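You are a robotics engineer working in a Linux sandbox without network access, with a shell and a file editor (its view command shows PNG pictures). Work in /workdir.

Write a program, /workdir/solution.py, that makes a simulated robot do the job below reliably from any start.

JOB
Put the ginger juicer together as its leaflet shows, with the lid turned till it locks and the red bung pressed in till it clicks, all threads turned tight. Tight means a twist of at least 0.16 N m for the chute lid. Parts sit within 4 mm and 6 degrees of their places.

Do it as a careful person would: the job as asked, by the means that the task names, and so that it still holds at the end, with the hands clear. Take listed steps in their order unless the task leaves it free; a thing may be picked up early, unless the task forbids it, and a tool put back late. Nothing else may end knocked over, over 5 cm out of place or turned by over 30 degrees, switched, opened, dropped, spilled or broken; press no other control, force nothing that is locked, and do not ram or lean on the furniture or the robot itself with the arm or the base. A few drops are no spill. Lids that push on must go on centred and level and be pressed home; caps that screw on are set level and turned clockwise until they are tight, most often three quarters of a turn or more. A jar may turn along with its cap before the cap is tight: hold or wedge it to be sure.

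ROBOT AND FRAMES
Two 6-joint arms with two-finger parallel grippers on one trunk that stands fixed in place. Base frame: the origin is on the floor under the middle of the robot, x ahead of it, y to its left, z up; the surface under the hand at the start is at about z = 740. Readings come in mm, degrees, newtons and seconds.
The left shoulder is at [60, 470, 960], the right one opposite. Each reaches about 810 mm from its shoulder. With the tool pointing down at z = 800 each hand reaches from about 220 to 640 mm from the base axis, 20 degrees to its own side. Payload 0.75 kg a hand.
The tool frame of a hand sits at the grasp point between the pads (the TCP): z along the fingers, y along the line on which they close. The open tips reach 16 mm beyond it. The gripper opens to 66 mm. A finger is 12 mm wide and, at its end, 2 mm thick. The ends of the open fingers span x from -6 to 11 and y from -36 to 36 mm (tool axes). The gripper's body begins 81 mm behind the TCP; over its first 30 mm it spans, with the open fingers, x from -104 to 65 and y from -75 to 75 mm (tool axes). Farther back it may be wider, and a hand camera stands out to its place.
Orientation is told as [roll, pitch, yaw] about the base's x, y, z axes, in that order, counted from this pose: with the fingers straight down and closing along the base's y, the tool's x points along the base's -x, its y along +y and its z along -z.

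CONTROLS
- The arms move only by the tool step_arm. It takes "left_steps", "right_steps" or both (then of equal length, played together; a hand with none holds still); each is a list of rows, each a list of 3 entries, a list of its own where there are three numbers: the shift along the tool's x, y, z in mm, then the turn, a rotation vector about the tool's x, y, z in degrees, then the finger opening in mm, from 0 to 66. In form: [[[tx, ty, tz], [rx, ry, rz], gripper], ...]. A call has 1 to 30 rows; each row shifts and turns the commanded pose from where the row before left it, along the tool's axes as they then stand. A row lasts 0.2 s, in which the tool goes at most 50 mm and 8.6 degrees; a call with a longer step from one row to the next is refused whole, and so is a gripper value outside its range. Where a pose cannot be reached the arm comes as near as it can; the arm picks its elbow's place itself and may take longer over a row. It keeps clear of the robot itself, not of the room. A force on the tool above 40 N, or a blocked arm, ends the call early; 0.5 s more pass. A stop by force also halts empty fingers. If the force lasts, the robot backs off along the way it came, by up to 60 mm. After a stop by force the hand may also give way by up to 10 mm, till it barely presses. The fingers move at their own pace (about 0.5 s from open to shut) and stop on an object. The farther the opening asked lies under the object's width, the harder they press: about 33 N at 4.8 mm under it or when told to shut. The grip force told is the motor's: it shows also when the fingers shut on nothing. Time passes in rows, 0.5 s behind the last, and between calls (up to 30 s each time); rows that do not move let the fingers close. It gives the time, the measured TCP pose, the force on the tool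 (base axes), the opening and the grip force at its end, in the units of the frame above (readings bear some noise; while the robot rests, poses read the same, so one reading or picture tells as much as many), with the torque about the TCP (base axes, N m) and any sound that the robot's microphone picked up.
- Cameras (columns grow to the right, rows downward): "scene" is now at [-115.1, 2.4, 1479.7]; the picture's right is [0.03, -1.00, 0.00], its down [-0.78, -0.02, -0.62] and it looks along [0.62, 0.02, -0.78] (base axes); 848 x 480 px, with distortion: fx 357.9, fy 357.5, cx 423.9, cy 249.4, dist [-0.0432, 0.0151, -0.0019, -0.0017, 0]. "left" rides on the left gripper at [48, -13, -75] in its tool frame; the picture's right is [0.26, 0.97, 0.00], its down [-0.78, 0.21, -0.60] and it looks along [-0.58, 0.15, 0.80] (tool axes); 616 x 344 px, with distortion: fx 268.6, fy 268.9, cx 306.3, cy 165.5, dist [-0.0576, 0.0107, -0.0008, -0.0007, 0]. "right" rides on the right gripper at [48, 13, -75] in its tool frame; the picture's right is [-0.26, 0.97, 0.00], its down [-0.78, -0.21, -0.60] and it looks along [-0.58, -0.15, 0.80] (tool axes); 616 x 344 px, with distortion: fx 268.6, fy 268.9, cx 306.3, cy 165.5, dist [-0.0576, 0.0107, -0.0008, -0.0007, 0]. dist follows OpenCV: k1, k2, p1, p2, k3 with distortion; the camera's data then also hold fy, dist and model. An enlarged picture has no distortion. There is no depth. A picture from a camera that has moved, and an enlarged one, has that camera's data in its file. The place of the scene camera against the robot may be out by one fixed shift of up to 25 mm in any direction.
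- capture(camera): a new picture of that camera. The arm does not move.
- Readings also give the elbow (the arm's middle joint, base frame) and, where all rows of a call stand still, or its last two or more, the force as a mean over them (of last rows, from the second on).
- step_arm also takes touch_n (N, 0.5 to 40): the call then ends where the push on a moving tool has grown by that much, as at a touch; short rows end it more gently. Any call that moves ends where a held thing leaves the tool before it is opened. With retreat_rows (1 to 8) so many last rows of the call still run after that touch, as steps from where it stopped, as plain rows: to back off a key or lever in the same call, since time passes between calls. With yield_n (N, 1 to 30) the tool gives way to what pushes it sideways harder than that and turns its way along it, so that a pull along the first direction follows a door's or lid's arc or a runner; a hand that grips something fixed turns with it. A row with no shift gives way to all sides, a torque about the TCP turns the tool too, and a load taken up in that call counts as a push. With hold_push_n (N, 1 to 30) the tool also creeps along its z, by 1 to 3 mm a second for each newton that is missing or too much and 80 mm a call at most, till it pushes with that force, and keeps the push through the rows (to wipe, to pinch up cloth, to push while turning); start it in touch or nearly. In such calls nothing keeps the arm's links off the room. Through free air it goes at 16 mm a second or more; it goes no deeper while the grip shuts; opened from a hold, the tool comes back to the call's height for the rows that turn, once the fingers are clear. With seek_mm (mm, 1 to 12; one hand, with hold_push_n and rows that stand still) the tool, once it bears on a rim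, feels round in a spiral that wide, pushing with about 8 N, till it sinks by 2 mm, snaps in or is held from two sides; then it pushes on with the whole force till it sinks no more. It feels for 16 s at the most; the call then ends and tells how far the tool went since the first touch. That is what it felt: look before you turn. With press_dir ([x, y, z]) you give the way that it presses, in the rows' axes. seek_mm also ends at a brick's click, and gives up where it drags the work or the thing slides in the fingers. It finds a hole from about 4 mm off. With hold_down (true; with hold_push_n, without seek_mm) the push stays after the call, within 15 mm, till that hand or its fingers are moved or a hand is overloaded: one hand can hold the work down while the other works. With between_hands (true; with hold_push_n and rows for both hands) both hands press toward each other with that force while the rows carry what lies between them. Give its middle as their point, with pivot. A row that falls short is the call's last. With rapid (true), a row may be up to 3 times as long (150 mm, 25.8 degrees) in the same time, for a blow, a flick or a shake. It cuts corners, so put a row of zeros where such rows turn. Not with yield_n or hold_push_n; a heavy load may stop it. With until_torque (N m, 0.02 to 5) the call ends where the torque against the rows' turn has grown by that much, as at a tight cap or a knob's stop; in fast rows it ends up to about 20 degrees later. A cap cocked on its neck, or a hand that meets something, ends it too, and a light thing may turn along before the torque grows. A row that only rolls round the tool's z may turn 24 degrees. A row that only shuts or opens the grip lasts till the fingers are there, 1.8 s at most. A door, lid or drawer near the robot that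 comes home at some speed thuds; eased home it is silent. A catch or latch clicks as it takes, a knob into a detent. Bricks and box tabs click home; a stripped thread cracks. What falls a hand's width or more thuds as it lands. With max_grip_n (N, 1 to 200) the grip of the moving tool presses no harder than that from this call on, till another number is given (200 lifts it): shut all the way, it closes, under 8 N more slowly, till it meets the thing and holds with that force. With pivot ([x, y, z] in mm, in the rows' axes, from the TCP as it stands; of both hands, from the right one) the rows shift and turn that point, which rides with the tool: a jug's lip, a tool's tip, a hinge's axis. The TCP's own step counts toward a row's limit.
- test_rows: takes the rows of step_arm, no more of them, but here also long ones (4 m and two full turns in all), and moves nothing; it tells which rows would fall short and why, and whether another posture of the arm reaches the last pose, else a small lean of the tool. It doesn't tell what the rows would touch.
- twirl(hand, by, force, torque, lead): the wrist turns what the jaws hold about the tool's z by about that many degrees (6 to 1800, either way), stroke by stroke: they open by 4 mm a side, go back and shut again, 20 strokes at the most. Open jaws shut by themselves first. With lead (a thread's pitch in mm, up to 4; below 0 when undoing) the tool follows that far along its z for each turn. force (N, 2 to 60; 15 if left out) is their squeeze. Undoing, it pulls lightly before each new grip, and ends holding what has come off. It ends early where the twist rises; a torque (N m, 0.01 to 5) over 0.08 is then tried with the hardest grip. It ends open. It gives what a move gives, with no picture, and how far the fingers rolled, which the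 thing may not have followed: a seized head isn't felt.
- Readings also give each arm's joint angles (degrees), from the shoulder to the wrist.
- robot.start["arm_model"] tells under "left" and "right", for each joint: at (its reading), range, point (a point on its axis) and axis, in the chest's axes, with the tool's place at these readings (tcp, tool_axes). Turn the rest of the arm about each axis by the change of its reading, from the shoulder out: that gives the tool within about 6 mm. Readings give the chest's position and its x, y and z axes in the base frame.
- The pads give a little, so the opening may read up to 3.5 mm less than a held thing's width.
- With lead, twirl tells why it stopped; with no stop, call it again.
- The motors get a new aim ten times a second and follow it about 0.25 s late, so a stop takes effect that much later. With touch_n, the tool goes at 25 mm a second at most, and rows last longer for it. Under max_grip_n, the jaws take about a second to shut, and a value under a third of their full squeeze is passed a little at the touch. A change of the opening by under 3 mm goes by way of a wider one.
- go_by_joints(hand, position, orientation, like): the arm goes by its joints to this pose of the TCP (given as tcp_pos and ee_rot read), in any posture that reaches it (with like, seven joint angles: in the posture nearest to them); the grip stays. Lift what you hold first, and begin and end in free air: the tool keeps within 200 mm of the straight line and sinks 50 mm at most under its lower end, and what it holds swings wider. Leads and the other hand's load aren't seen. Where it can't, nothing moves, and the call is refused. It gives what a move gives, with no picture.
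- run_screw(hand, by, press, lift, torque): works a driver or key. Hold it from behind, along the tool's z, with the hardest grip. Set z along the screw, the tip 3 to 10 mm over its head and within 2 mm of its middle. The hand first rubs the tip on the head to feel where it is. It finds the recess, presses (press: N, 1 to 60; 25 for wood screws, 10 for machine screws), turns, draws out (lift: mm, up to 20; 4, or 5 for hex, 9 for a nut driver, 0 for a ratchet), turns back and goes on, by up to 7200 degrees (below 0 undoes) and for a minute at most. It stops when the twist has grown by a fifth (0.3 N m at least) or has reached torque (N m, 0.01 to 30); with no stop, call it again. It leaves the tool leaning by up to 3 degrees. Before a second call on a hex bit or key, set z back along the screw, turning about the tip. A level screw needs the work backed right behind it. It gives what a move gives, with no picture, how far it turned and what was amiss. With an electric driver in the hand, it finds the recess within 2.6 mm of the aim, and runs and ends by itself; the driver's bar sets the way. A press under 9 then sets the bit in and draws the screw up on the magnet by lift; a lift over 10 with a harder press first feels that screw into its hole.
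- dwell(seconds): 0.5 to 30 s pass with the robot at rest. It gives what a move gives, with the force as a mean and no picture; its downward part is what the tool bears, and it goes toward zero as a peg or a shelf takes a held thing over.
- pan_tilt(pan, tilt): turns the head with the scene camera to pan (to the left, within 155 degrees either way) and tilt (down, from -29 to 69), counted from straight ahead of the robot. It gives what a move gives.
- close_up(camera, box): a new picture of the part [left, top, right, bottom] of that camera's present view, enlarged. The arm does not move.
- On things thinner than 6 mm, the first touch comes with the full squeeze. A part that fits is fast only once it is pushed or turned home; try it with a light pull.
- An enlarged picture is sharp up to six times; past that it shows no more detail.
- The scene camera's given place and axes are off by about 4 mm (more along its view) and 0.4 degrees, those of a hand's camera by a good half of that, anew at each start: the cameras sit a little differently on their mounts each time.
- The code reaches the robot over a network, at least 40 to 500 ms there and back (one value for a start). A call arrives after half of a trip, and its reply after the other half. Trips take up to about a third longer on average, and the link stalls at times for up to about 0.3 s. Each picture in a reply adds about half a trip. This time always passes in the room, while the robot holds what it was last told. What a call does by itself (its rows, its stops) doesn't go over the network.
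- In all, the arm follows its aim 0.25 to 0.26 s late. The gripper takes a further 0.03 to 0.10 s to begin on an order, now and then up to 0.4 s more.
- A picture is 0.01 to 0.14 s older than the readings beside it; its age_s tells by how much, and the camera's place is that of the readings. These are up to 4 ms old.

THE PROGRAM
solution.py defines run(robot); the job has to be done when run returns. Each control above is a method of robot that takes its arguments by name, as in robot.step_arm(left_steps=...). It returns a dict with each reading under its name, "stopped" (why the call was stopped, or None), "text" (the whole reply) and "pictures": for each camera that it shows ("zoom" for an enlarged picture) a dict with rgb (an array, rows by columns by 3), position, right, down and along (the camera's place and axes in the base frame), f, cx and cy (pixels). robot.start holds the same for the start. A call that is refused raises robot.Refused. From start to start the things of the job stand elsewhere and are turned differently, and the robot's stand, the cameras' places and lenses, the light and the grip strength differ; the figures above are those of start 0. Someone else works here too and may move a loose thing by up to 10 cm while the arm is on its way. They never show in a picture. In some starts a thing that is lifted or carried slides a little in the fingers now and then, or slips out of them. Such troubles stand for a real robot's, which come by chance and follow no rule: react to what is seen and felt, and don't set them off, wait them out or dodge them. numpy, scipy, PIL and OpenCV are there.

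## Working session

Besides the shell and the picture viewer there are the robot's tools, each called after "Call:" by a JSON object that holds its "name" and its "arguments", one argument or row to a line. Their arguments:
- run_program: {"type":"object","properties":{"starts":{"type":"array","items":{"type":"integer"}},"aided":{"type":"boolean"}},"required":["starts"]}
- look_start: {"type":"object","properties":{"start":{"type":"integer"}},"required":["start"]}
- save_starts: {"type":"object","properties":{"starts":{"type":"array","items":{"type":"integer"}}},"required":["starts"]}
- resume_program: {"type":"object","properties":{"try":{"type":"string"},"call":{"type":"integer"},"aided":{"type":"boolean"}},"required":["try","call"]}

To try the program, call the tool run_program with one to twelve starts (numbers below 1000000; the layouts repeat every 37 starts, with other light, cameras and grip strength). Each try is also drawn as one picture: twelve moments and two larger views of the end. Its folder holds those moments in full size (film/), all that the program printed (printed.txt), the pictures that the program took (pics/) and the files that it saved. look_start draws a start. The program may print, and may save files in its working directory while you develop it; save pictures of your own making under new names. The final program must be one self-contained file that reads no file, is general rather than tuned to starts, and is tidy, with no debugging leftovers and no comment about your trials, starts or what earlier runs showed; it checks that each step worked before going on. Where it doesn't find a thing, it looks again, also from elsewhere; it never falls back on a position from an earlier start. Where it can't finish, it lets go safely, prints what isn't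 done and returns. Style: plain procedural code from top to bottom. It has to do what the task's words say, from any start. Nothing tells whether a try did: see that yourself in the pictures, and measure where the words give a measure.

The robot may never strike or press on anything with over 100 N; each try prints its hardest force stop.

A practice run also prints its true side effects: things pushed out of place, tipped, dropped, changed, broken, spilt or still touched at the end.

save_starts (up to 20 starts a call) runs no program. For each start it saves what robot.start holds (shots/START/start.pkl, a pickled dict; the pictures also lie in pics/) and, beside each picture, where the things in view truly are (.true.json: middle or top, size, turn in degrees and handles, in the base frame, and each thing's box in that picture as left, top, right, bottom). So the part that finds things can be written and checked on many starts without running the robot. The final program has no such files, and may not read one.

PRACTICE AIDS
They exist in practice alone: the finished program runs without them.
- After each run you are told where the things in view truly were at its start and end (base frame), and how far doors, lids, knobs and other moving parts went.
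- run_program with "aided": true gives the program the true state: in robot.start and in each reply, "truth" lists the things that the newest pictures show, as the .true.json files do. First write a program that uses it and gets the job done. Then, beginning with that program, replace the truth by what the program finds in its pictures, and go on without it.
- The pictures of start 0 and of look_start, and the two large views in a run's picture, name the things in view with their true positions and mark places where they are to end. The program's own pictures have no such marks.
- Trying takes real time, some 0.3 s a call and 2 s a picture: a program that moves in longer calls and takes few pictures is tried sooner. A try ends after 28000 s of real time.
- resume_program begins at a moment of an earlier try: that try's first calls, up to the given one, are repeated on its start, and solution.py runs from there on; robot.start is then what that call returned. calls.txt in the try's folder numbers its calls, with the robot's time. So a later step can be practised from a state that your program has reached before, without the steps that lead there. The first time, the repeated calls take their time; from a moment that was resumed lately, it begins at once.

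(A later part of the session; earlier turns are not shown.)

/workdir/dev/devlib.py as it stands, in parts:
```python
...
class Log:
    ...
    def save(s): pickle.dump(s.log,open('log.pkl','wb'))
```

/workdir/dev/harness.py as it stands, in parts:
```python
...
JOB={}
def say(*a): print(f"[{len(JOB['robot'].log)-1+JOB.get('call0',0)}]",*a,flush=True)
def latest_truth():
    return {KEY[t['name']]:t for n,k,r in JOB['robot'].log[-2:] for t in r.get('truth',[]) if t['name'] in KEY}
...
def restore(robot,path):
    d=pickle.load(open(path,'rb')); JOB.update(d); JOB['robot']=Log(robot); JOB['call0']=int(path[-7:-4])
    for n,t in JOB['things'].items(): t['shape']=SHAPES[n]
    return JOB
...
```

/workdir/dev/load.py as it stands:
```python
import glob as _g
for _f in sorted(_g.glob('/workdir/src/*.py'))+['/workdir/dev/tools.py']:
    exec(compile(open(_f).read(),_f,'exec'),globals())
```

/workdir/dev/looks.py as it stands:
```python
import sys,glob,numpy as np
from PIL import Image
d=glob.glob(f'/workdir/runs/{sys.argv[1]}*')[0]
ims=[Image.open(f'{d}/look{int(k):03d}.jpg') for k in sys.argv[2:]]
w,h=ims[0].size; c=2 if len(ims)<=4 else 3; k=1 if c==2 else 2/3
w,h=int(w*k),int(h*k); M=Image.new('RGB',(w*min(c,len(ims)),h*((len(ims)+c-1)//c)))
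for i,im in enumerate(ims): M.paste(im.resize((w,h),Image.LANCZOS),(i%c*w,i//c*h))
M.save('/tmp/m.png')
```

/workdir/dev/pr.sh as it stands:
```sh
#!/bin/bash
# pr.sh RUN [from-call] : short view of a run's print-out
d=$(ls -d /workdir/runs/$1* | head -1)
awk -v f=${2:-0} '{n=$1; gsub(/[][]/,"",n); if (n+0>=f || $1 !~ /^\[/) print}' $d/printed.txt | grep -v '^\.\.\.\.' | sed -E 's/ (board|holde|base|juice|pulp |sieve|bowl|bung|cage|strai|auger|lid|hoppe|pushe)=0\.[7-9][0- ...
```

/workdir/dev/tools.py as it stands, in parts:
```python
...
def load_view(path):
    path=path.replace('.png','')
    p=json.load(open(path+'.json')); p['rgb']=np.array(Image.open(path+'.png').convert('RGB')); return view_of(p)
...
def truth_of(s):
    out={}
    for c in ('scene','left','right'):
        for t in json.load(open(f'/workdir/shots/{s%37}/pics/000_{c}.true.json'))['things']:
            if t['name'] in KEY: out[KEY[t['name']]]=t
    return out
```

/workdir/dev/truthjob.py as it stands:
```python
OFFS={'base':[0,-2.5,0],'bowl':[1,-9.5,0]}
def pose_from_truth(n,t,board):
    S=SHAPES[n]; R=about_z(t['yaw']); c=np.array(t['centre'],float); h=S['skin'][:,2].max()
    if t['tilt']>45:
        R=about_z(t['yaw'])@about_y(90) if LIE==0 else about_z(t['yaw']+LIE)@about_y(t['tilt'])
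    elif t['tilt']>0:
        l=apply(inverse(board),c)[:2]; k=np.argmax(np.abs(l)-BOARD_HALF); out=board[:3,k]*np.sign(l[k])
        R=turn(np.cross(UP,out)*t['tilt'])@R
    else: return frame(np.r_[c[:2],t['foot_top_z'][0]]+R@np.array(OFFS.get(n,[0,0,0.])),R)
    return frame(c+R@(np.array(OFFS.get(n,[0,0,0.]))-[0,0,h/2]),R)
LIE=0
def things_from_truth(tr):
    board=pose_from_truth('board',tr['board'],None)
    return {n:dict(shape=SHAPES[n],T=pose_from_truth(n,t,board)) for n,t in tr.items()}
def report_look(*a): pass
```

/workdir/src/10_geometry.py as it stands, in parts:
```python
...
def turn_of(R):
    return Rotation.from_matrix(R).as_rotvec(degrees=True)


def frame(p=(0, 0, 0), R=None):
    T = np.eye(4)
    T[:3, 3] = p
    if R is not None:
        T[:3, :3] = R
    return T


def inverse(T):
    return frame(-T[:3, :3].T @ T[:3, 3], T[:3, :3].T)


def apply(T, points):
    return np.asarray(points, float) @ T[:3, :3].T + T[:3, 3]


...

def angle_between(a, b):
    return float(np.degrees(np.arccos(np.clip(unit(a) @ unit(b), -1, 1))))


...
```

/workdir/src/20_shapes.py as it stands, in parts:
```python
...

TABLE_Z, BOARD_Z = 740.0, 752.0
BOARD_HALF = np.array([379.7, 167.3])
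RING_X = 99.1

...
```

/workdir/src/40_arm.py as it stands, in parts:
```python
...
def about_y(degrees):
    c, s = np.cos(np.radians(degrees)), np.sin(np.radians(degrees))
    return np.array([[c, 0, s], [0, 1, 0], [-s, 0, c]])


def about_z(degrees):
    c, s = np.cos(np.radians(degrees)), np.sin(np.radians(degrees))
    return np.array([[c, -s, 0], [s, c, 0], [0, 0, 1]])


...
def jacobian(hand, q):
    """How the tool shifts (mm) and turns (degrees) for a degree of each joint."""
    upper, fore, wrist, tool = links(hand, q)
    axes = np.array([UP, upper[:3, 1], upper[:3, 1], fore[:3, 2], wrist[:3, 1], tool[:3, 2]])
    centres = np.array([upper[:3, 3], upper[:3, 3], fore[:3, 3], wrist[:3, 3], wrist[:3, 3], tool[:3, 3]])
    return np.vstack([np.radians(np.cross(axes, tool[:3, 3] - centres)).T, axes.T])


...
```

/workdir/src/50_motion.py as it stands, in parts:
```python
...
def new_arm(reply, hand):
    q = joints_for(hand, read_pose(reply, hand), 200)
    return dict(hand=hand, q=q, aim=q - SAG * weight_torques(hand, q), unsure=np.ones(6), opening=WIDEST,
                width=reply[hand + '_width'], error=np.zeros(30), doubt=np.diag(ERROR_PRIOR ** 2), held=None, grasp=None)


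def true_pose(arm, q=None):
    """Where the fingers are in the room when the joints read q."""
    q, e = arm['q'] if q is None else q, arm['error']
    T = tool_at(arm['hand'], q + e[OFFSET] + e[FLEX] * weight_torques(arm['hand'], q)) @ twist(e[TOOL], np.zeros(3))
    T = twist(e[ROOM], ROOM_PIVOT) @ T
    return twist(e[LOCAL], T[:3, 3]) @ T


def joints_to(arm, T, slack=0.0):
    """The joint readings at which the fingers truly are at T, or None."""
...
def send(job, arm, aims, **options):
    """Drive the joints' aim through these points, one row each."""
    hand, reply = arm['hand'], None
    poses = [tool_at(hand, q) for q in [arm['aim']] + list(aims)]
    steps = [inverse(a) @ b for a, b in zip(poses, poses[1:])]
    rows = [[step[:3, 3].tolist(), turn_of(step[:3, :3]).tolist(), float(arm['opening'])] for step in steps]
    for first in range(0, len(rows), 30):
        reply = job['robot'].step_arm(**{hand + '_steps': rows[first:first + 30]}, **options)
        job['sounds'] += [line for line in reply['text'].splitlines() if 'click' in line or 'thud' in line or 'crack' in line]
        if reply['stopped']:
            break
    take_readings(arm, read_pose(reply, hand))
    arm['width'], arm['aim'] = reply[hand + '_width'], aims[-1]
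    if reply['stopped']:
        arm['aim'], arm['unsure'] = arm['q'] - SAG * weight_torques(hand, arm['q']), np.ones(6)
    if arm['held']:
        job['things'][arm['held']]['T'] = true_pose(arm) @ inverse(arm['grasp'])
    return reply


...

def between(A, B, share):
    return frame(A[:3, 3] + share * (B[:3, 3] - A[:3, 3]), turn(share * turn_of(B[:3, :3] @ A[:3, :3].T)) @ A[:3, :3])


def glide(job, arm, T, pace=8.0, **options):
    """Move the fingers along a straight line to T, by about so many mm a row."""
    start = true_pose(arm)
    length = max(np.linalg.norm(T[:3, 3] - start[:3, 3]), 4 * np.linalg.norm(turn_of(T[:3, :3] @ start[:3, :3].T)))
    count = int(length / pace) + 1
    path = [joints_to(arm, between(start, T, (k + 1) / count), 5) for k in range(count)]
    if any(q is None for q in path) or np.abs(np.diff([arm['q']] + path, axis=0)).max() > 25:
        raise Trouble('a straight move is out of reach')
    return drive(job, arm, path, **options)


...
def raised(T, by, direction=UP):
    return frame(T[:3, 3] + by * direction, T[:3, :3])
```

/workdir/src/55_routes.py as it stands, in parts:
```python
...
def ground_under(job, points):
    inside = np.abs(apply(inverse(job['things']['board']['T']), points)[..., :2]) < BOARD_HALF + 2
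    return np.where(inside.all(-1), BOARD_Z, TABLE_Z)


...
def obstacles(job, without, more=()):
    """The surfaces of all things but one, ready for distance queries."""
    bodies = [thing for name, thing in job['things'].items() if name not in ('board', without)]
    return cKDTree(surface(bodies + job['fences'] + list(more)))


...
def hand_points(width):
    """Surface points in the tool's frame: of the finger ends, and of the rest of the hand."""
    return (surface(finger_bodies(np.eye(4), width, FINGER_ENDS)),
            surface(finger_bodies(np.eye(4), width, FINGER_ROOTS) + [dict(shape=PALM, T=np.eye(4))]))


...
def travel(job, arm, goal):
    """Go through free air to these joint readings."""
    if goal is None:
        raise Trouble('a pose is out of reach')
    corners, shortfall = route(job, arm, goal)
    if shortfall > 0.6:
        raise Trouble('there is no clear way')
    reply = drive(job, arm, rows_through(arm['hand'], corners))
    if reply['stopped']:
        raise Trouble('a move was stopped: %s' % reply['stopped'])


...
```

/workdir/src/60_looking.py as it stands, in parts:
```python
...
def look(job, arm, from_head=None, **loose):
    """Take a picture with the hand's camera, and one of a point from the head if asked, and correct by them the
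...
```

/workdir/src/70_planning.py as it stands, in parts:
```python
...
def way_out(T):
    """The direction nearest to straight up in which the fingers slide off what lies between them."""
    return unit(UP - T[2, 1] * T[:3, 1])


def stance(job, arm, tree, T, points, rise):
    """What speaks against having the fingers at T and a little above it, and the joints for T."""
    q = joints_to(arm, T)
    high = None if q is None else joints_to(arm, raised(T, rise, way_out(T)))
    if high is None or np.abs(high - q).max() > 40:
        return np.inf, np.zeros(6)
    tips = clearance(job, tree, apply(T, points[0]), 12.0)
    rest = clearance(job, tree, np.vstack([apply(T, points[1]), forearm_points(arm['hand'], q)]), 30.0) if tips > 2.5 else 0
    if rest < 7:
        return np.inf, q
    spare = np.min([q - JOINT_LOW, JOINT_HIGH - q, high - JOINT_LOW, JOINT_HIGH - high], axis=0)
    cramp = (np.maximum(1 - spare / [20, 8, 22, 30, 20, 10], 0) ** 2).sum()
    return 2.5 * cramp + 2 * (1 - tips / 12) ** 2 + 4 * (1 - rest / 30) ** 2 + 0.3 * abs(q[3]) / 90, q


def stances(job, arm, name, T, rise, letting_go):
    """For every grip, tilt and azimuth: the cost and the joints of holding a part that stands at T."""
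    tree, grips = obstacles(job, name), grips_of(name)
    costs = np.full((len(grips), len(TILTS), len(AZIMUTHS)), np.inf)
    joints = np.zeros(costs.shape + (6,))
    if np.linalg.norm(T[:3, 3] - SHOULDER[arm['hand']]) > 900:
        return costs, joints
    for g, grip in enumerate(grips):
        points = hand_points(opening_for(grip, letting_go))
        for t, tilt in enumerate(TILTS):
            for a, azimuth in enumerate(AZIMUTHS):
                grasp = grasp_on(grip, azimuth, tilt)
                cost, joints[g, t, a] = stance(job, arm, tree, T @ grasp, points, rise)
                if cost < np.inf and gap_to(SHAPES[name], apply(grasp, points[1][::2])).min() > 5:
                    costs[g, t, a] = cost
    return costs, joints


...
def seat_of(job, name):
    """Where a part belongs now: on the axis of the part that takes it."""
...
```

```bash
cd /workdir; dev/pr.sh 013_start0 70 | head -24; cat > dev/showlog.py <<'E'
import pickle,sys,glob,numpy as np
np.set_printoptions(precision=1,suppress=True,linewidth=200)
d=sorted(glob.glob(f'/workdir/runs/{sys.argv[1]}*'))[0]; L=pickle.load(open(d+'/log.pkl','rb')); c0=int(sys.argv[4]) if len(sys.argv)>4 else 0
for i in range(int(sys.argv[2])-c0,min(int(sys.argv[3])+1-c0,len(L))):
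    n,k,r=L[i]
    if n!='step_arm': print(i+c0,n); continue
    for h in ('left','right'):
        if h+'_steps' not in k: continue
        rows=k[h+'_steps']
        print(i+c0,h[0],len(rows),'sum',np.sum([x[0] for x in rows],0),np.sum([x[1] for x in rows],0),rows[-1][2],{a:b for a,b in k.items() if 'steps' not in a},'| pos',r[h+'_tcp_pos'],'q',np.delete(r[h+'_joint angles'],2),'F',r[h+'_ft_force'],'w',r[h+'_width'],r['stopped'] or '')
E
python3 dev/showlog.py 013_start0 100 116; python3 -c "
import pickle
L=pickle.load(open('/workdir/runs/013_start0/log.pkl','rb'))
print(L[111][2]['text'][:1500]); print(L[112][2]['text'][:1500])"
```

```text
[70] take miss [0.81 0.14 0.97]
[71] width 4.2
[73] look l all=0.90/220 shift [-0.1 0. -0. -0.1 -0. 0.] juice cup: est-true [-0.1 -0. -0.1] tilt 2.0/2 foot 777.0
[77] look l all=0.86/1502 shift [-0.8 0.4 -0.5 0.7 0.4 0.1] juice cup: est-true [0.1 0.4 -0.2] tilt 0.8/1 foot 791.0
[78] hover miss [0.34 -1.04 1.85]
[80] look l all=0.86/1422 shift [0.2 0. -0.3 -0. -0. 0.] juice cup: est-true [0.1 0.1 0.7] tilt 0.5/0 foot 777.0
[81] hover miss [-0.42 -0.3 1.5]
[83] look l all=0.87/271 shift [0.3 0. -0.2 -0.1 0.2 -0.] juice cup: est-true [0.6 -0.6 0.3] tilt 0.6/0 foot 762.0
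[83] seat miss [1.19 -1.87 0.91]
[87] look l all=0.84/1629 shift [0. -0.1 -0.1 -0. -0. 0.] juice cup: est-true [0.4 -0.2 -0.] tilt 0.1/0 foot 762.0
[87] checkpoint
[87] PLAN sieve right (0, 20.5, 58.2) 37 5.1 relay
[90] look r all=0.95/178 shift [0.9 -1.2 -0.7 -0.1 -0.2 0.4] sieve: est-true [0.6 -1.7 0.1] tilt 0.0/0 foot 752.0
[92] look r all=0.97/172 shift [0. -0.2 -0. 0. 0. -0.1] sieve: est-true [0.6 -1.8 0.1] tilt 0.0/0 foot 752.0
[94] take miss [1. 0.16 0.91]
[95] width 55.4
[97] look r all=0.86/22 shift [0.3 -0.1 0. -0. -0. 0.1] sieve: est-true [0.1 -1.3 0.4] tilt 0.2/0 foot 779.0
[100] look r base=0.69/55 all=0.85/252 shift [-0.1 0.1 0.1 0. -0.3 -0.1] sieve: est-true [-0.8 -0.2 -0.] tilt 0.4/0 foot 788.0
[105] hover miss [-3.72 1.72 26.61]
[106] look r base=0.69/59 all=0.85/244 shift [-0.2 -0.1 -0.1 0. 0. -0.] sieve: est-true [0.1 0. 0.6] tilt 0.0/0 foot 785.0
[111] hover miss [-4.84 0.05 29.11]
[113] look r all=0.87/254 shift [0.1 -0.1 0.2 0. 0. -0.] sieve: est-true [0. -0.3 0.2] tilt 0.2/0 foot 787.0
[113] seat miss [-6.3 -0.25 35.19]
Traceback (most recent call last):
100 capture
101 r 4 sum [-9.4 -0.3 15.3] [ 0.1 -0.1  0. ] 0.0 {} | pos [334.5, -31.9, 817.5] q [ 72.2  41.1  85.  -48.3  58.7 -68.3] F [-2.5, -5.3, 3.7] w 55.4 
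102 r 4 sum [-7.1  2.5  8.4] [-0.2 -0.1 -0.4] 0.0 {} | pos [334.5, -32.9, 817.3] q [ 72.2  41.1  85.1 -48.2  58.9 -68.3] F [1.3, 3.1, 2.8] w 55.4 
103 r 4 sum [-6.1  0.3  7.4] [ 0.1 -0.1 -0.2] 0.0 {} | pos [334.5, -32.4, 817.1] q [ 72.2  41.1  85.1 -48.3  58.7 -68.3] F [1.0, 4.4, 1.5] w 55.4 
104 r 4 sum [-6.   0.5  7.3] [ 0.  -0.1 -0.2] 0.0 {} | pos [332.6, -32.6, 816.6] q [ 72.4  41.1  85.2 -48.2  58.9 -68.2] F [0.6, 4.9, 0.6] w 55.4 
105 r 4 sum [-4.2 -1.9  6.6] [ 0.3 -0.   0.1] 0.0 {} | pos [331.6, -31.5, 816.9] q [ 72.5  41.1  85.1 -48.1  59.  -68.5] F [-3.0, -8.5, 4.1] w 55.4 
106 capture
107 r 4 sum [-6.3 -2.1  9.8] [0.4 0.1 0.2] 0.0 {} | pos [332.9, -30.9, 817.9] q [ 72.5  41.1  85.  -48.6  59.  -67.8] F [-0.5, -2.3, 1.7] w 55.4 
108 r 4 sum [-9.1  5.3 11.2] [-0.6 -0.2 -0.7] 0.0 {} | pos [331.8, -33.8, 815.5] q [ 72.5  41.1  85.6 -48.6  58.9 -68. ] F [1.4, 8.1, 1.0] w 55.4 
109 r 4 sum [-3.5 -4.6  6.4] [ 0.7 -0.   0.5] 0.0 {} | pos [331.2, -31.8, 815.9] q [ 72.6  41.   85.5 -48.5  58.6 -68. ] F [-2.3, -8.1, 2.7] w 55.4 
110 r 4 sum [-5.8  0.4  8.9] [-0.  -0.1 -0.1] 0.0 {} | pos [331.2, -33.0, 815.8] q [ 72.6  41.   85.5 -48.3  58.9 -68.1] F [-1.6, -3.5, 1.7] w 55.4 
111 r 4 sum [-5.8 -0.   8.8] [ 0.1 -0.1 -0.1] 0.0 {} | pos [330.7, -33.0, 815.5] q [ 72.6  41.   85.5 -48.1  58.9 -68.4] F [-0.4, 1.9, 1.5] w 55.4 
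112 r 9 sum [-8.6 -0.  12.3] [ 0.1 -0.  -0. ] 0.0 {} | pos [329.5, -32.8, 818.7] q [ 72.7  40.5  86.  -48.4  58.8 -68.1] F [-3.5, -7.3, 3.6] w 55.4 
113 capture
114 r 1 sum [0. 0. 0.] [0. 0. 0.] 66.0 {} | pos [330.0, -32.5, 818.2] q [ 72.7  40.6  85.8 -48.4  58.8 -68.1] F [-3.6, -9.8, 3.5] w 66.0 
time: 214.3
left_tcp_pos: [211.5, 519.5, 1120.6]
left_ee_rot: [-0.2, -0.1, 165.3]
left_ft_force: [-0.2, 0.0, 0.0]
left_ft_torque: [0.08, -0.11, 0.04]
left_width: 12.1
left_finger_force: 0.1
left_joint angles: [-17.8, -36.2, 0.0, 110.1, -0.2, 106.0, 147.4]
left_elbow: [-63.2, 431.1, 1236.9]
right_tcp_pos: [330.7, -33.0, 815.5]
right_ee_rot: [-0.4, 39.9, 168.7]
right_ft_force: [-0.4, 1.9, 1.5]
right_ft_torque: [-0.21, 0.06, -0.25]
right_width: 55.4
right_finger_force: 32.6
right_joint angles: [72.6, 41.0, 0.0, 85.5, -48.1, 58.9, -68.4]
right_elbow: [132.0, -239.0, 1147.1]
right hand out of reach, approached as far as the arm can: row 3 (row 3: the arm would meet the robot's body; short by 4.0 mm and 0.0 degrees)
right joints allow a turn about the tool's z of: [240.0, -100.0]
chest position: [-0.3, -0.0, 960.0]
chest axes: [[1.0, 0.0, 0.0], [0.0, 1.0, 0.0], [0.0, 0.0, 1.0]]
head pan, tilt: [0.0, 50.0]
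time: 216.5
left_tcp_pos: [211.5, 519.5, 1120.6]
left_ee_rot: [-0.2, -0.1, 165.3]
left_ft_force: [0.9, -0.3, -1.1]
left_ft_torque: [0.1, -0.06, 0.05]
left_width: 12.1
left_finger_force: 0.0
left_joint angles: [-17.8, -36.2, 0.0, 110.1, -0.2, 106.0, 147.4]
left_elbow: [-63.2, 431.1, 1236.9]
right_tcp_pos: [329.5, -32.8, 818.7]
right_ee_rot: [-0.8, 40.1, 168.7]
right_ft_force: [-3.5, -7.3, 3.6]
right_ft_torque: [-0.25, 0.05, -0.24]
right_width: 55.4
right_finger_force: 32.9
right_joint angles: [72.7, 40.5, 0.0, 86.0, -48.4, 58.8, -68.1]
right_elbow: [131.0, -241.1, 1149.9]
right hand out of reach, approached as far as the arm can: row 7 (row 7: the arm would meet the robot's body; short by 4.0 mm and 0.0 degrees)
right joints allow a turn about the tool's z of: [240.0, -100.0]
chest position: [-0.3, -0.0, 960.0]
chest axes: [[1.0, 0.0, 0.0], [0.0, 1.0, 0.0], [0.0, 0.0, 1.0]]
head pan, tilt: [0.0, 50.0]
```

View /workdir/runs/013_start0/film.png

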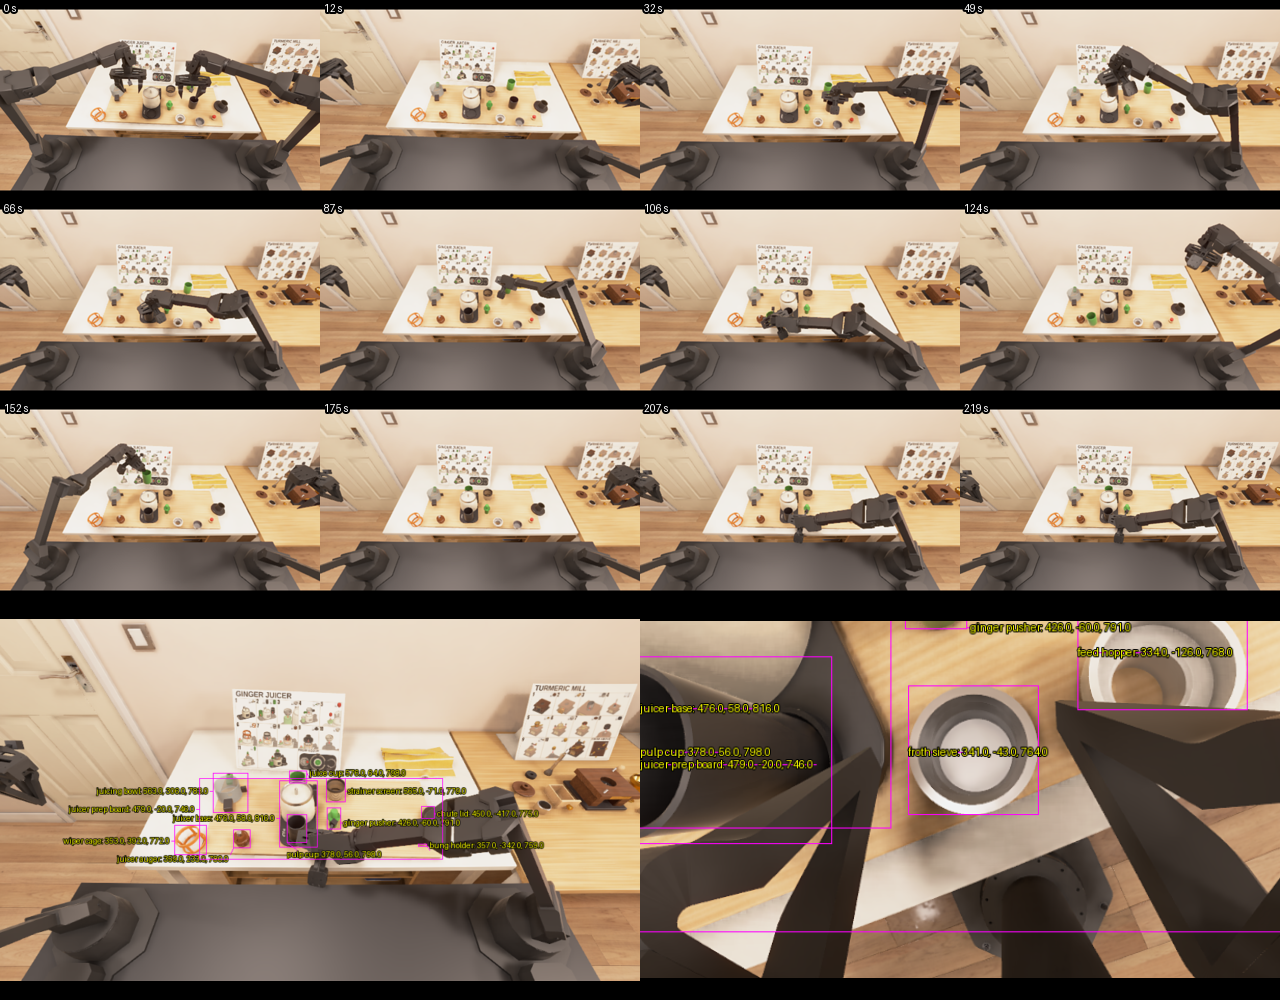

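```bash
cd /workdir; ls runs/013_start0/pics | head; cat > /tmp/a.py <<'E'
exec(open('/workdir/dev/load.py').read())
f=sorted(glob.glob('/workdir/runs/013_start0/pics/*scene.png'))[-1]; print(f)
v=load_view(f); im=v['image']
def back(v,px,z):
    K=np.array([[v['f'][0],0,v['c'][0]],[0,v['f'][1],v['c'][1]],[0,0,1]])
    n=cv2.undistortPoints(np.array(px,float).reshape(-1,1,2)+.5,K,v['dist']).reshape(-1,2)
    d=np.c_[n,np.ones(len(n))]@v['T'][:3,:3].T; o=v['T'][:3,3]
    return o+d*((z-o[2])/d[:,2:])
for u in (200,300,424,550,650):
    col=im[:,u].mean(1); r=[i for i in range(300,400) if (col[i:i+25]<110).all()][0]; print(u,r,[back(v,[[u,r]],z).round()[0] for z in (833,)])
Image.fromarray(im.astype(np.uint8)).save('/tmp/m.png')
T=frame([330.7,-33,815.5],Rotation.from_euler('xyz',[-0.4,39.9,168.7],degrees=True).as_matrix()@TOOL_DOWN)
P=apply(T,PALM['skin'][:,:3]); print(P.min(0),P.max(0)); print(P[P[:,2]<860][:,0].min(), P[P[:,2]<845][:,0].min())
E
python3 /tmp/a.py
```

```text
000_left.json
000_left.png
000_right.json
000_right.png
000_scene.json
000_scene.png
001_left.json
001_left.png
002_right.json
002_right.png
/workdir/runs/013_start0/pics/008_scene.png
200 351 [array([172., 432., 833.])]
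300 352 [array([172., 237., 833.])]
424 336 [array([207.,  -1., 833.])]
550 334 [array([ 210., -252.,  833.])]
650 334 [array([ 208., -455.,  833.])]
[ 158.95 -102.4   816.16] [343.22  56.48 999.85]
164.76557958970776 171.34250175228385
```

View /tmp/m.png

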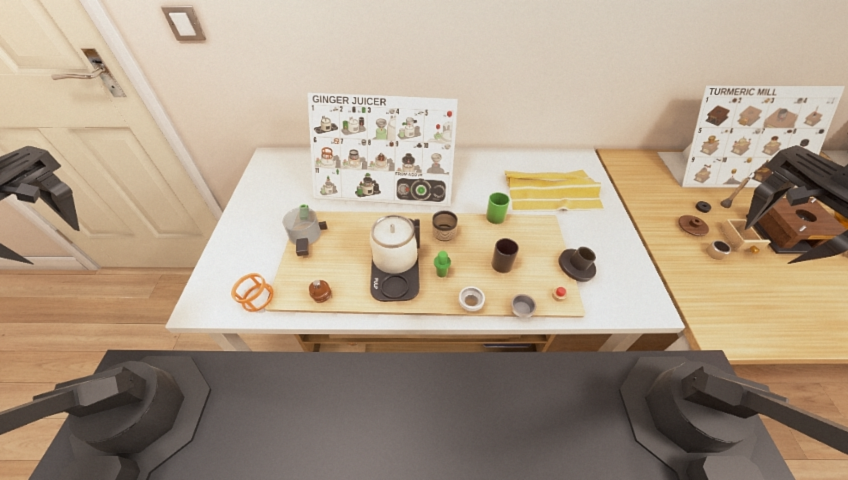

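```bash
cd /workdir; python3 dev/looks.py 013_start2 141 144 145 148; python3 dev/showlog.py 013_start2 139 148;  python3 -c "
import pickle
L=pickle.load(open('/workdir/runs/013_start2/log.pkl','rb'))
for i in (127,145,148): print([ (t['name'],t['centre'],t['yaw'],t['tilt'],t['foot_top_z']) for t in L[i][2]['truth'] if 'bowl' in t['name'] or 'spout' in t['name'] or 'sieve' in t['name'] or 'base' in t['name']])"
```

```text
139 r 30 sum [-106.3 -117.8 -210.3] [  50.   -12.2 -117.5] 0.0 {} | pos [501.3, -89.5, 987.3] q [  44.9   43.8   37.8  -12.1   88.5 -109. ] F [-14.8, -14.4, -4.7] w 19.5 
140 r 14 sum [ -47.2 -110.2   47.3] [ 14.7  15.3 -44.1] 0.0 {} | pos [505.1, 23.4, 922.2] q [  53.1   49.6   44.5  -20.7   57.5 -140.2] F [13.7, 19.5, 1.0] w 19.5 
141 capture
142 close_up
143 r 2 sum [-6.1  3.7 10.9] [0.5 0.4 0.4] 0.0 {} | pos [505.0, 21.9, 906.3] q [  52.8   49.5   47.8  -20.7   54.3 -139.3] F [15.4, 21.3, -0.7] w 19.5 
144 capture
145 close_up
146 r 2 sum [-1.6  0.8  2.8] [1.3 1.  1.3] 0.0 {} | pos [505.6, 20.5, 904.4] q [  52.6   48.1   51.3  -21.1   50.7 -137.3] F [16.0, 20.4, -0.4] w 19.5 
147 r 3 sum [-15.8   0.8  19. ] [-0.4 -0.8 -0.4] 0.0 {} | pos [503.8, 22.5, 896.5] q [  52.7   47.8   53.7  -21.9   47.6 -136.2] F [7.9, 10.9, 2.7] w 19.5 
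148 capture
[('juicer base', [552.0, -24.0, 816.0], -54.0, 0, [752.0, 880.0]), ('froth sieve', [494.0, 56.0, 832.0], -39.0, 0, [820.0, 844.0]), ('juicing bowl', [557.0, -17.0, 883.0], -55.0, 0, [852.0, 914.0]), ('spout bung', [353.0, -341.0, 769.0], -91.0, 0, [758.0, 780.0])]
[('juicer base', [552.0, -24.0, 816.0], -54.0, 0, [752.0, 880.0]), ('froth sieve', [494.0, 56.0, 832.0], -39.0, 0, [820.0, 844.0]), ('juicing bowl', [557.0, -17.0, 883.0], -55.0, 0, [852.0, 914.0]), ('spout bung', [505.0, 40.0, 899.0], 81.0, 1, [887.0, 910.0])]
[('juicer base', [552.0, -24.0, 816.0], -54.0, 0, [752.0, 880.0]), ('froth sieve', [494.0, 56.0, 832.0], -39.0, 0, [820.0, 844.0]), ('juicing bowl', [553.0, -15.0, 890.0], -57.0, 9, [843.0, 936.0]), ('spout bung', [503.0, 42.0, 889.0], 81.0, 4, [877.0, 900.0])]
```

View /tmp/m.png

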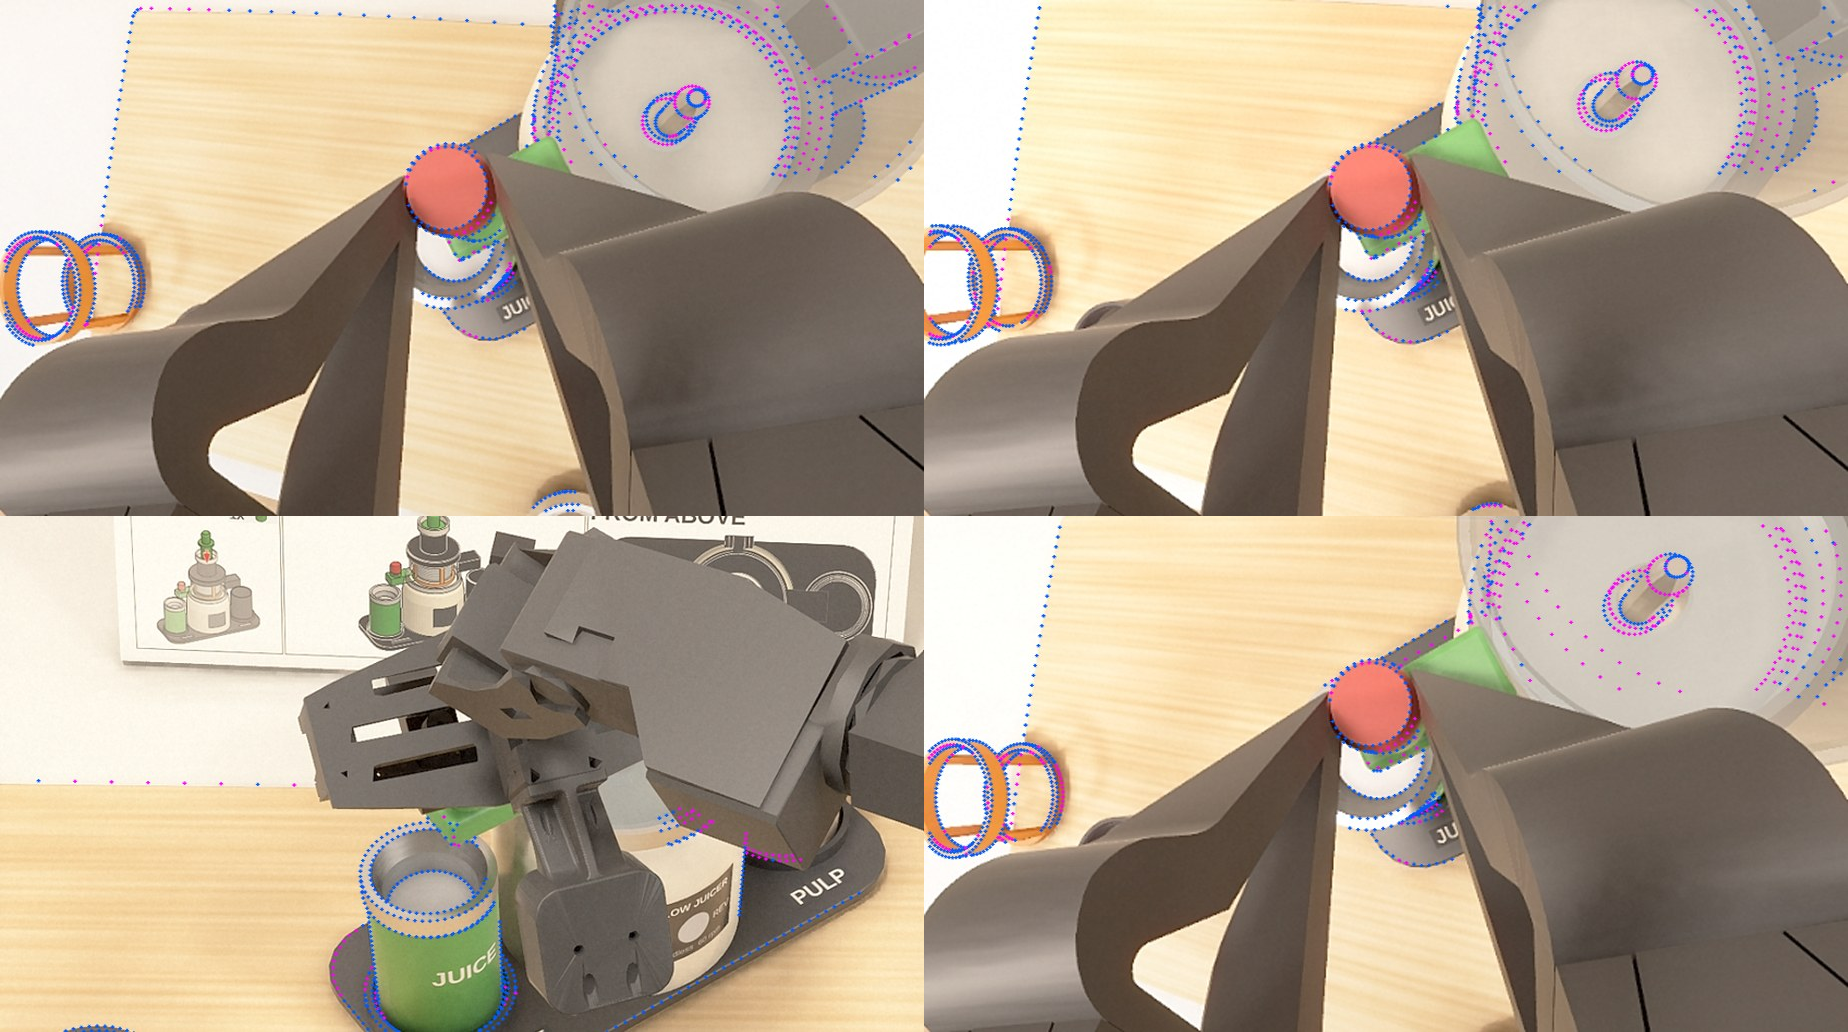

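```bash
cd /workdir; python3 - <<'E'
import re
p='src/50_motion.py'; s=open(p).read()
old=s[s.index("    poses = [tool_at(hand, q) for q in [arm['aim']]"):s.index("    for first in range(0, len(rows), 30):")]
new='''    poses = [tool_at(hand, arm['aim'])]
    for goal in (tool_at(hand, q) for q in aims):
        start, step = poses[-1], inverse(poses[-1]) @ goal
        count = 1 + int(max(np.linalg.norm(step[:3, 3]) / 48, np.linalg.norm(turn_of(step[:3, :3])) / 8.3))
        poses += [between(start, goal, (k + 1) / count) for k in range(count)]
    steps = [inverse(a) @ b for a, b in zip(poses, poses[1:])]
    rows = [[step[:3, 3].tolist(), turn_of(step[:3, :3]).tolist(), float(arm['opening'])] for step in steps]
'''
s=s.replace(old,new)
s=s.replace('''        if reply['stopped']:
            break
    take_readings''','''        if 'out of reach' in reply['text']:
            reply['stopped'] = reply['stopped'] or 'out of reach'
        if reply['stopped']:
            break
    take_readings''')
b=s[s.index("def between("):s.index("def glide(")]
s=s.replace(b,'')
open(p,'w').write(s)
p='src/10_geometry.py'; s=open(p).read()
s=s.replace("def angle_between(",b+"def angle_between(")
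open(p,'w').write(s)
p='src/55_routes.py'; s=open(p).read()
s=s.replace("    return np.where(inside.all(-1), BOARD_Z, TABLE_Z)","    return np.where(points[..., 0] < DECK_X, DECK_Z, np.where(inside.all(-1), BOARD_Z, TABLE_Z))")
open(p,'w').write(s)
p='src/20_shapes.py'; s=open(p).read()
s=s.replace("TABLE_Z, BOARD_Z = 740.0, 752.0\n","TABLE_Z, BOARD_Z = 740.0, 752.0\nDECK_X, DECK_Z = 192.0, 843.0\n")
open(p,'w').write(s)
E
cat >> dev/harness.py <<'E'
def tr_line(*names):
    t=latest_truth(); return ' '.join(f"{n}:{t[n]['centre']} y{t[n]['yaw']:.0f} t{t[n]['tilt']} {t[n]['foot_top_z']}" for n in names if n in t)
def last_text(n=1):
    return [l for l in JOB['robot'].log[-n][2]['text'].splitlines() if not re.match(r'(time|left_|right_|chest|head|.* joints allow)',l)]
def last_force(h): 
    r=[r for n,k,r in JOB['robot'].log if h+'_ft_force' in r][-1]; return r[h+'_ft_force'],r[h+'_ft_torque']
import re
E
cat > solution.py <<'E'
exec(open('/workdir/dev/harness.py').read())
def run(robot):
    job=restore(robot,'/workdir/runs/013_start2/state148.pkl'); arm=job['arms']['right']
    try:
        for k in range(6):
            J=jacobian('right',arm['aim']); dq=np.linalg.solve(J,[0,0,-4,0,0,0])
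            r=send(job,arm,[arm['aim']+dq*s for s in (0.5,1)]); say(true_pose(arm)[:3,3],last_force('right'),last_text())
            look(job,arm); say(tr_line('bowl','bung','base'))
    finally:
        job['robot'].save(); print(job['sounds'])
E
```

```text
(no output)
```

Call:
{"name": "resume_program", "arguments": {
  "try": "013_start2",
  "call": 148,
  "aided": true
}}

```text
start 2: the program ran to its end; ended at 218 s after 12 calls; force stops 0; side effects: jc bung is still touched; jc bowl is still touched; picture: runs/014_start2/film.png
truly, at the start (base frame, mm): juicer base middle [552.0, -24.0, 816.0], turned -54.0 degrees; juice cup middle [580.0, -243.0, 788.0], turned -91.0 degrees; froth sieve middle [459.0, -425.0, 752.0], turned -145.0 degrees; pulp cup middle [360.0, -202.0, 788.0], turned 94.0 degrees; juicing bowl middle [603.0, 246.0, 783.0], turned 6.0 degrees; wiper cage middle [421.0, 349.0, 777.0], turned -36.0 degrees; strainer screen middle [404.0, 195.0, 779.0], turned 46.0 degrees; juicer auger middle [289.0, 371.0, 773.0], turned -167.0 degrees; feed hopper middle [328.0, -30.0, 768.0], turned 110.0 degrees; ginger pusher middle [308.0, -274.0, 791.0], turned 76.0 degrees; spout bung middle [353.0, -341.0, 769.0], turned -91.0 degrees; chute lid middle [574.0, -360.0, 778.0], turned 84.0 degrees; juicer prep board middle [472.0, -17.0, 746.0], turned -91.0 degrees; bung holder middle [353.0, -341.0, 759.0], turned -91.0 degrees
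truly, at the end (base frame, mm): juicer base middle [552.0, -24.0, 816.0], turned -54.0 degrees; juice cup middle [493.0, 56.0, 798.0], turned -55.0 degrees; froth sieve middle [494.0, 56.0, 832.0], turned -39.0 degrees; pulp cup middle [608.0, -106.0, 798.0], turned -8.0 degrees; juicing bowl middle [552.0, -11.0, 894.0], turned -58.0 degrees; wiper cage middle [421.0, 349.0, 777.0], turned -36.0 degrees; strainer screen middle [404.0, 195.0, 779.0], turned 46.0 degrees; juicer auger middle [289.0, 371.0, 773.0], turned -167.0 degrees; feed hopper middle [328.0, -30.0, 768.0], turned 110.0 degrees; ginger pusher middle [308.0, -274.0, 791.0], turned 76.0 degrees; spout bung middle [505.0, 45.0, 882.0], turned 83.0 degrees; chute lid middle [574.0, -360.0, 778.0], turned 84.0 degrees; juicer prep board middle [472.0, -17.0, 746.0], turned -91.0 degrees; juicer leaflet middle [829.0, 27.0, 873.0], turned -93.0 degrees; bung holder middle [352.0, -341.0, 759.0], turned -91.0 degrees
=0.84/68 board=0.87/30 all=0.65/832 shift [ 0.  -0.1  0.   0.  -0.  -0. ]  bung: est-true [ 0.3 -0.5  0.1] tilt 2.7/4 foot 877.0
[150] bowl:[553.0, -15.0, 890.0] y-57 t9 [843.0, 936.0] bung:[503.0, 42.0, 889.0] y81 t4 [877.0, 900.0] base:[552.0, -24.0, 816.0] y-54 t0 [752.0, 880.0]
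[151] [494.14  38.49 900.04] ([2.5, 3.8, 5.3], [-0.17, 0.18, -0.1]) []
[152] look r base=0.60/208 juice=0.94/31 sieve=0.98/55 bowl=0.17/181 cage=0.84/315 bung=0.84/67 board=0.87/31 all=0.65/821 shift [ 0.1  0.1 -0.2 -0.   0.  -0. ]  bung: est-true [-0.5 -0.4  0.5] tilt 3.9/5 foot 876.0
[152] bowl:[552.0, -14.0, 891.0] y-57 t11 [842.0, 939.0] bung:[504.0, 43.0, 887.0] y82 t5 [876.0, 899.0] base:[552.0, -24.0, 816.0] y-54 t0 [752.0, 880.0]
[153] [494.28  39.55 897.54] ([0.3, 1.0, 6.0], [-0.16, 0.2, -0.07]) []
[154] look r base=0.65/198 juice=1.00/31 sieve=0.92/53 bowl=0.19/178 cage=0.84/314 bung=0.83/66 board=0.83/30 all=0.66/804 shift [ 0.   0.1 -0.1 -0.   0.   0. ]  bung: est-true [-0.4  0.6  0.1] tilt 4.2/5 foot 873.0
[154] bowl:[552.0, -13.0, 892.0] y-57 t15 [839.0, 946.0] bung:[504.0, 43.0, 885.0] y82 t5 [873.0, 897.0] base:[552.0, -24.0, 816.0] y-54 t0 [752.0, 880.0]
[155] [494.47  40.12 895.02] ([2.6, 4.7, 7.4], [-0.17, 0.16, -0.14]) []
[156] look r base=0.69/188 juice=1.00/31 sieve=0.96/52 bowl=0.17/178 cage=0.86/307 bung=0.85/66 board=0.87/30 all=0.67/786 shift [ 0.1  0.1 -0.   0.   0.  -0. ]  bung: est-true [-0.4  0.4  0.3] tilt 4.7/5 foot 871.0
[156] bowl:[552.0, -11.0, 894.0] y-57 t18 [834.0, 954.0] bung:[504.0, 44.0, 882.0] y82 t5 [871.0, 894.0] base:[552.0, -24.0, 816.0] y-54 t0 [752.0, 880.0]
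[157] [495.16  40.77 894.76] ([3.6, 7.8, 10.8], [-0.46, 0.03, -0.26]) []
[158] look r base=0.69/189 juice=0.97/30 sieve=1.00/52 bowl=0.14/177 cage=0.85/298 bung=0.85/65 board=0.83/30 all=0.66/776 shift [-0.3 -0.1  0.2  0.   0.   0. ]  bung: est-true [ 0.4 -0.   0.3] tilt 4.8/5 foot 871.0
[158] bowl:[552.0, -11.0, 894.0] y-58 t18 [834.0, 954.0] bung:[504.0, 45.0, 882.0] y82 t5 [871.0, 894.0] base:[552.0, -24.0, 816.0] y-54 t0 [752.0, 880.0]
[159] [495.29  41.03 894.88] ([3.4, 5.5, 11.8], [-0.5, 0.04, -0.23]) []
[160] look r base=0.62/191 juice=0.97/30 sieve=0.98/52 bowl=0.18/181 cage=0.84/297 bung=0.85/65 board=0.88/32 all=0.65/783 shift [ 0.   0.  -0.2  0.  -0.  -0. ]  bung: est-true [-0.2  0.4  0.4] tilt 5.0/5 foot 870.0
[160] bowl:[552.0, -11.0, 894.0] y-58 t18 [834.0, 954.0] bung:[505.0, 45.0, 882.0] y83 t5 [870.0, 894.0] base:[552.0, -24.0, 816.0] y-54 t0 [752.0, 880.0]
[]
```

```bash
cd /workdir
cat > src/85_fastening.py <<'E'


# ---------------------------------------------------------------- pressing the bung home

SPOUT_UNDERSIDE = 13.0
BUNG_HEIGHT = 22.2


def pinch_on(azimuth, pitch, side, height):
    """The tool's pose in the bowl's frame with one finger over the bung and one under the spout."""
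    z = about_z(azimuth) @ about_y(pitch) @ [1.0, 0, 0]
    y = about_z(azimuth) @ about_y(pitch) @ (side * UP)
    R = np.column_stack([np.cross(y, z), y, z])
    return frame([PARTS['bung']['seat'][0], 0, height] - R @ PAD, R)


def plan_pinch(job, height, opening):
    """The best arm and direction from which to squeeze the bung into the spout."""
    tree, bowl, points = obstacles(job, None), job['things']['bowl']['T'], hand_points(opening)
    options = [(np.inf, None, None)]
    for arm in job['arms'].values():
        for azimuth in range(-120, 121, 10):
            for pitch in (5, 9, 13):
                for side in (-1, 1):
                    T = bowl @ pinch_on(azimuth, pitch, side, height)
                    cost = stance(job, arm, tree, T, points, -45 * T[:3, 2], 1.5)[0] + ((pitch - 5) / 6) ** 2
                    options.append((cost, arm, (azimuth, pitch, side)))
    return min(options, key=lambda option: option[0])
E
python3 - <<'E'
p='src/70_planning.py'; s=open(p).read()
s=s.replace('''def stance(job, arm, tree, T, points, rise):
    """What speaks against having the fingers at T and a little above it, and the joints for T."""
    q = joints_to(arm, T)
    high = None if q is None else joints_to(arm, raised(T, rise, way_out(T)))''','''def stance(job, arm, tree, T, points, retreat, least=2.5):
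    """What speaks against having the fingers at T and drawing them back from there, and the joints for T."""
    q = joints_to(arm, T)
    high = None if q is None else joints_to(arm, raised(T, 1, retreat))''')
s=s.replace("if tips > 2.5 else 0","if tips > least else 0")
s=s.replace("stance(job, arm, tree, T @ grasp, points, rise)","stance(job, arm, tree, T @ grasp, points, rise * way_out(T @ grasp))")
open(p,'w').write(s)
E
cat > dev/plan_pinch.py <<'E'
exec(open('/workdir/dev/load.py').read()); exec(open('/workdir/dev/truthjob.py').read())
for s in range(37):
    st=pickle.load(open(f'/workdir/shots/{s}/start.pkl','rb')); tr=truth_of(s)
    if 'board' not in tr: continue
    job=dict(things=things_from_truth(tr),mounted=[],fences=[],arms={h:new_arm(st,h) for h in HANDS})
    for n in list(PARTS)[:5]: job['things'][n]=dict(shape=SHAPES[n],T=seat_of(job,n)); job['mounted'].append(n)
    job['things']['bung']['T'][2,3]+=4
    c,a,w=plan_pinch(job,33,49); b=job['things']['base']['T'][:3,3]
    print(s,b[:2].round(),round(tr['base']['yaw']),[round(np.linalg.norm((b-SHOULDER[h])[:2])) for h in HANDS],round(c,1),a and a['hand'],w,a and joints_to(a,job['things']['bowl']['T']@pinch_on(*w,33)).round(),flush=True)
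E
python3 dev/plan_pinch.py
```

```text
0 [476.  60.] -177 [584, 674] 2.3 left (100, 5, -1) [ -24.   50.   82. -113.   60.   47.]
1 [540. -70.] -90 [723, 625] 2.3 right (100, 5, -1) [  59.   55.   72. -113.   54.   42.]
2 [550. -25.] -54 [697, 662] 3.1 right (80, 9, 1) [  58.   48.   84. -130.   43. -125.]
3 [586.  77.] 70 [657, 759] 2.5 left (-90, 5, -1) [-52.  51.  81. 133.  47. 123.]
4 [598.  49.] -117 [683, 747] 3.1 left (100, 5, -1) [-38.  47.  89. 150.  45. 110.]
5 [619. 133.] -94 [652, 822] 2.4 left (100, 5, -1) [-38.  45.  94. 125.  58. 123.]
6 [570. -49.] -118 [727, 661] 2.4 left (100, 5, -1) [-48.  54.  74. 133.  42. 126.]
7 [540.  30.] -90 [652, 693] 2.3 left (100, 5, -1) [-55.  49.  85. 104.  69. 134.]
8 [607.  95.] -94 [663, 786] 2.4 left (100, 5, -1) [-43.  47.  90. 119.  59. 127.]
9 [590.  80.] -90 [658, 763] 2.3 left (100, 5, -1) [-47.  48.  88. 111.  64. 131.]
10 [490.  30.] -90 [616, 660] 2.3 left (100, 5, -1) [-61.  45.  93. 101.  74. 131.]
11 [589.  73.] 106 [662, 758] 2.4 right (-90, 5, -1) [  50.   59.   64. -124.   42.   45.]
12 [536. -20.] -89 [683, 655] 2.3 left (100, 5, -1) [-59.  55.  71.  98.  71. 143.]
13 [541. 154.] -91 [575, 788] 2.5 left (90, 9, 1) [-41.  33. 117. 132.  59. -68.]
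14 [447.  24.] -16 [591, 627] 2.4 right (100, 5, -1) [ 47.  41. 103. 134.  58. 115.]
15 [556.   6.] 100 [679, 688] 2.4 right (-90, 5, -1) [  51.   48.   87. -126.   53.   55.]
16 [535. -22.] -89 [684, 653] 2.4 left (90, 9, 1) [-58.  49.  80. 104.  61. -41.]
17 [480.  75.] -177 [576, 688] 2.3 left (100, 5, -1) [ -22.   50.   83. -112.   61.   47.]
18 [565.  79.] -120 [638, 746] 3.8 left (70, 9, 1) [ -22.   41.   98. -141.   46. -115.]
19 [490. 130.] -90 [549, 738] 2.3 left (100, 5, -1) [-53.  36. 115. 112.  73. 117.]
20 [547.  55.] -104 [640, 716] 2.4 left (100, 5, -1) [-47.  43.  98. 127.  59. 120.]
21 [532. -63.] -90 [712, 624] 2.3 right (100, 5, -1) [  60.   55.   71. -112.   55.   41.]
22 [490.  30.] -90 [616, 660] 2.5 left (90, 9, 1) [-59.  40. 101. 109.  64. -53.]
23 [506.  28.] -93 [627, 668] 2.6 left (90, 9, -1) [-55.  40. 102. 115.  60. 125.]
24 [569. -45.] -71 [724, 663] 2.5 right (90, 5, 1) [  56.   54.   75. -125.   47. -130.]
25 [492. 150.] -173 [537, 756] 2.3 left (100, 5, -1) [ -13.   46.   91. -110.   66.   50.]
26 [540.  80.] -90 [619, 730] 2.3 left (100, 5, -1) [-52.  44.  97. 109.  69. 127.]
27 [525. -47.] -172 [695, 629] 3.3 left (100, 9, -1) [ -32.   63.   51. -105.   41.   27.]
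28 [591.  32.] -91 [688, 730] 2.3 left (100, 5, -1) [-50.  53.  77. 107.  63. 138.]
29 [576.  11.] -74 [690, 705] 2.4 left (90, 5, 1) [-57.  57.  67.  96.  73. -34.]
30 [489. 133.] -91 [545, 740] 2.3 left (100, 5, -1) [-53.  36. 117. 113.  73. 115.]
31 [490.  30.] -90 [616, 660] 2.3 left (100, 5, -1) [-61.  45.  93. 101.  74. 131.]
32 [538. -32.] -90 [693, 648] 2.3 left (100, 5, -1) [-60.  57.  68.  98.  70. 145.]
33 [529. -10.] -89 [671, 657] 2.3 left (100, 5, -1) [-59.  53.  76.  99.  72. 141.]
34 [540.  30.] -90 [652, 693] 2.3 left (100, 5, -1) [-55.  49.  85. 104.  69. 134.]
35 [544. 104.] -10 [607, 750] 2.3 left (-90, 5, -1) [-18.  48.  88. -92.  81.  46.]
36 [534. -21.] -90 [683, 653] 2.3 left (100, 5, -1) [-59.  55.  72.  99.  70. 143.]
```

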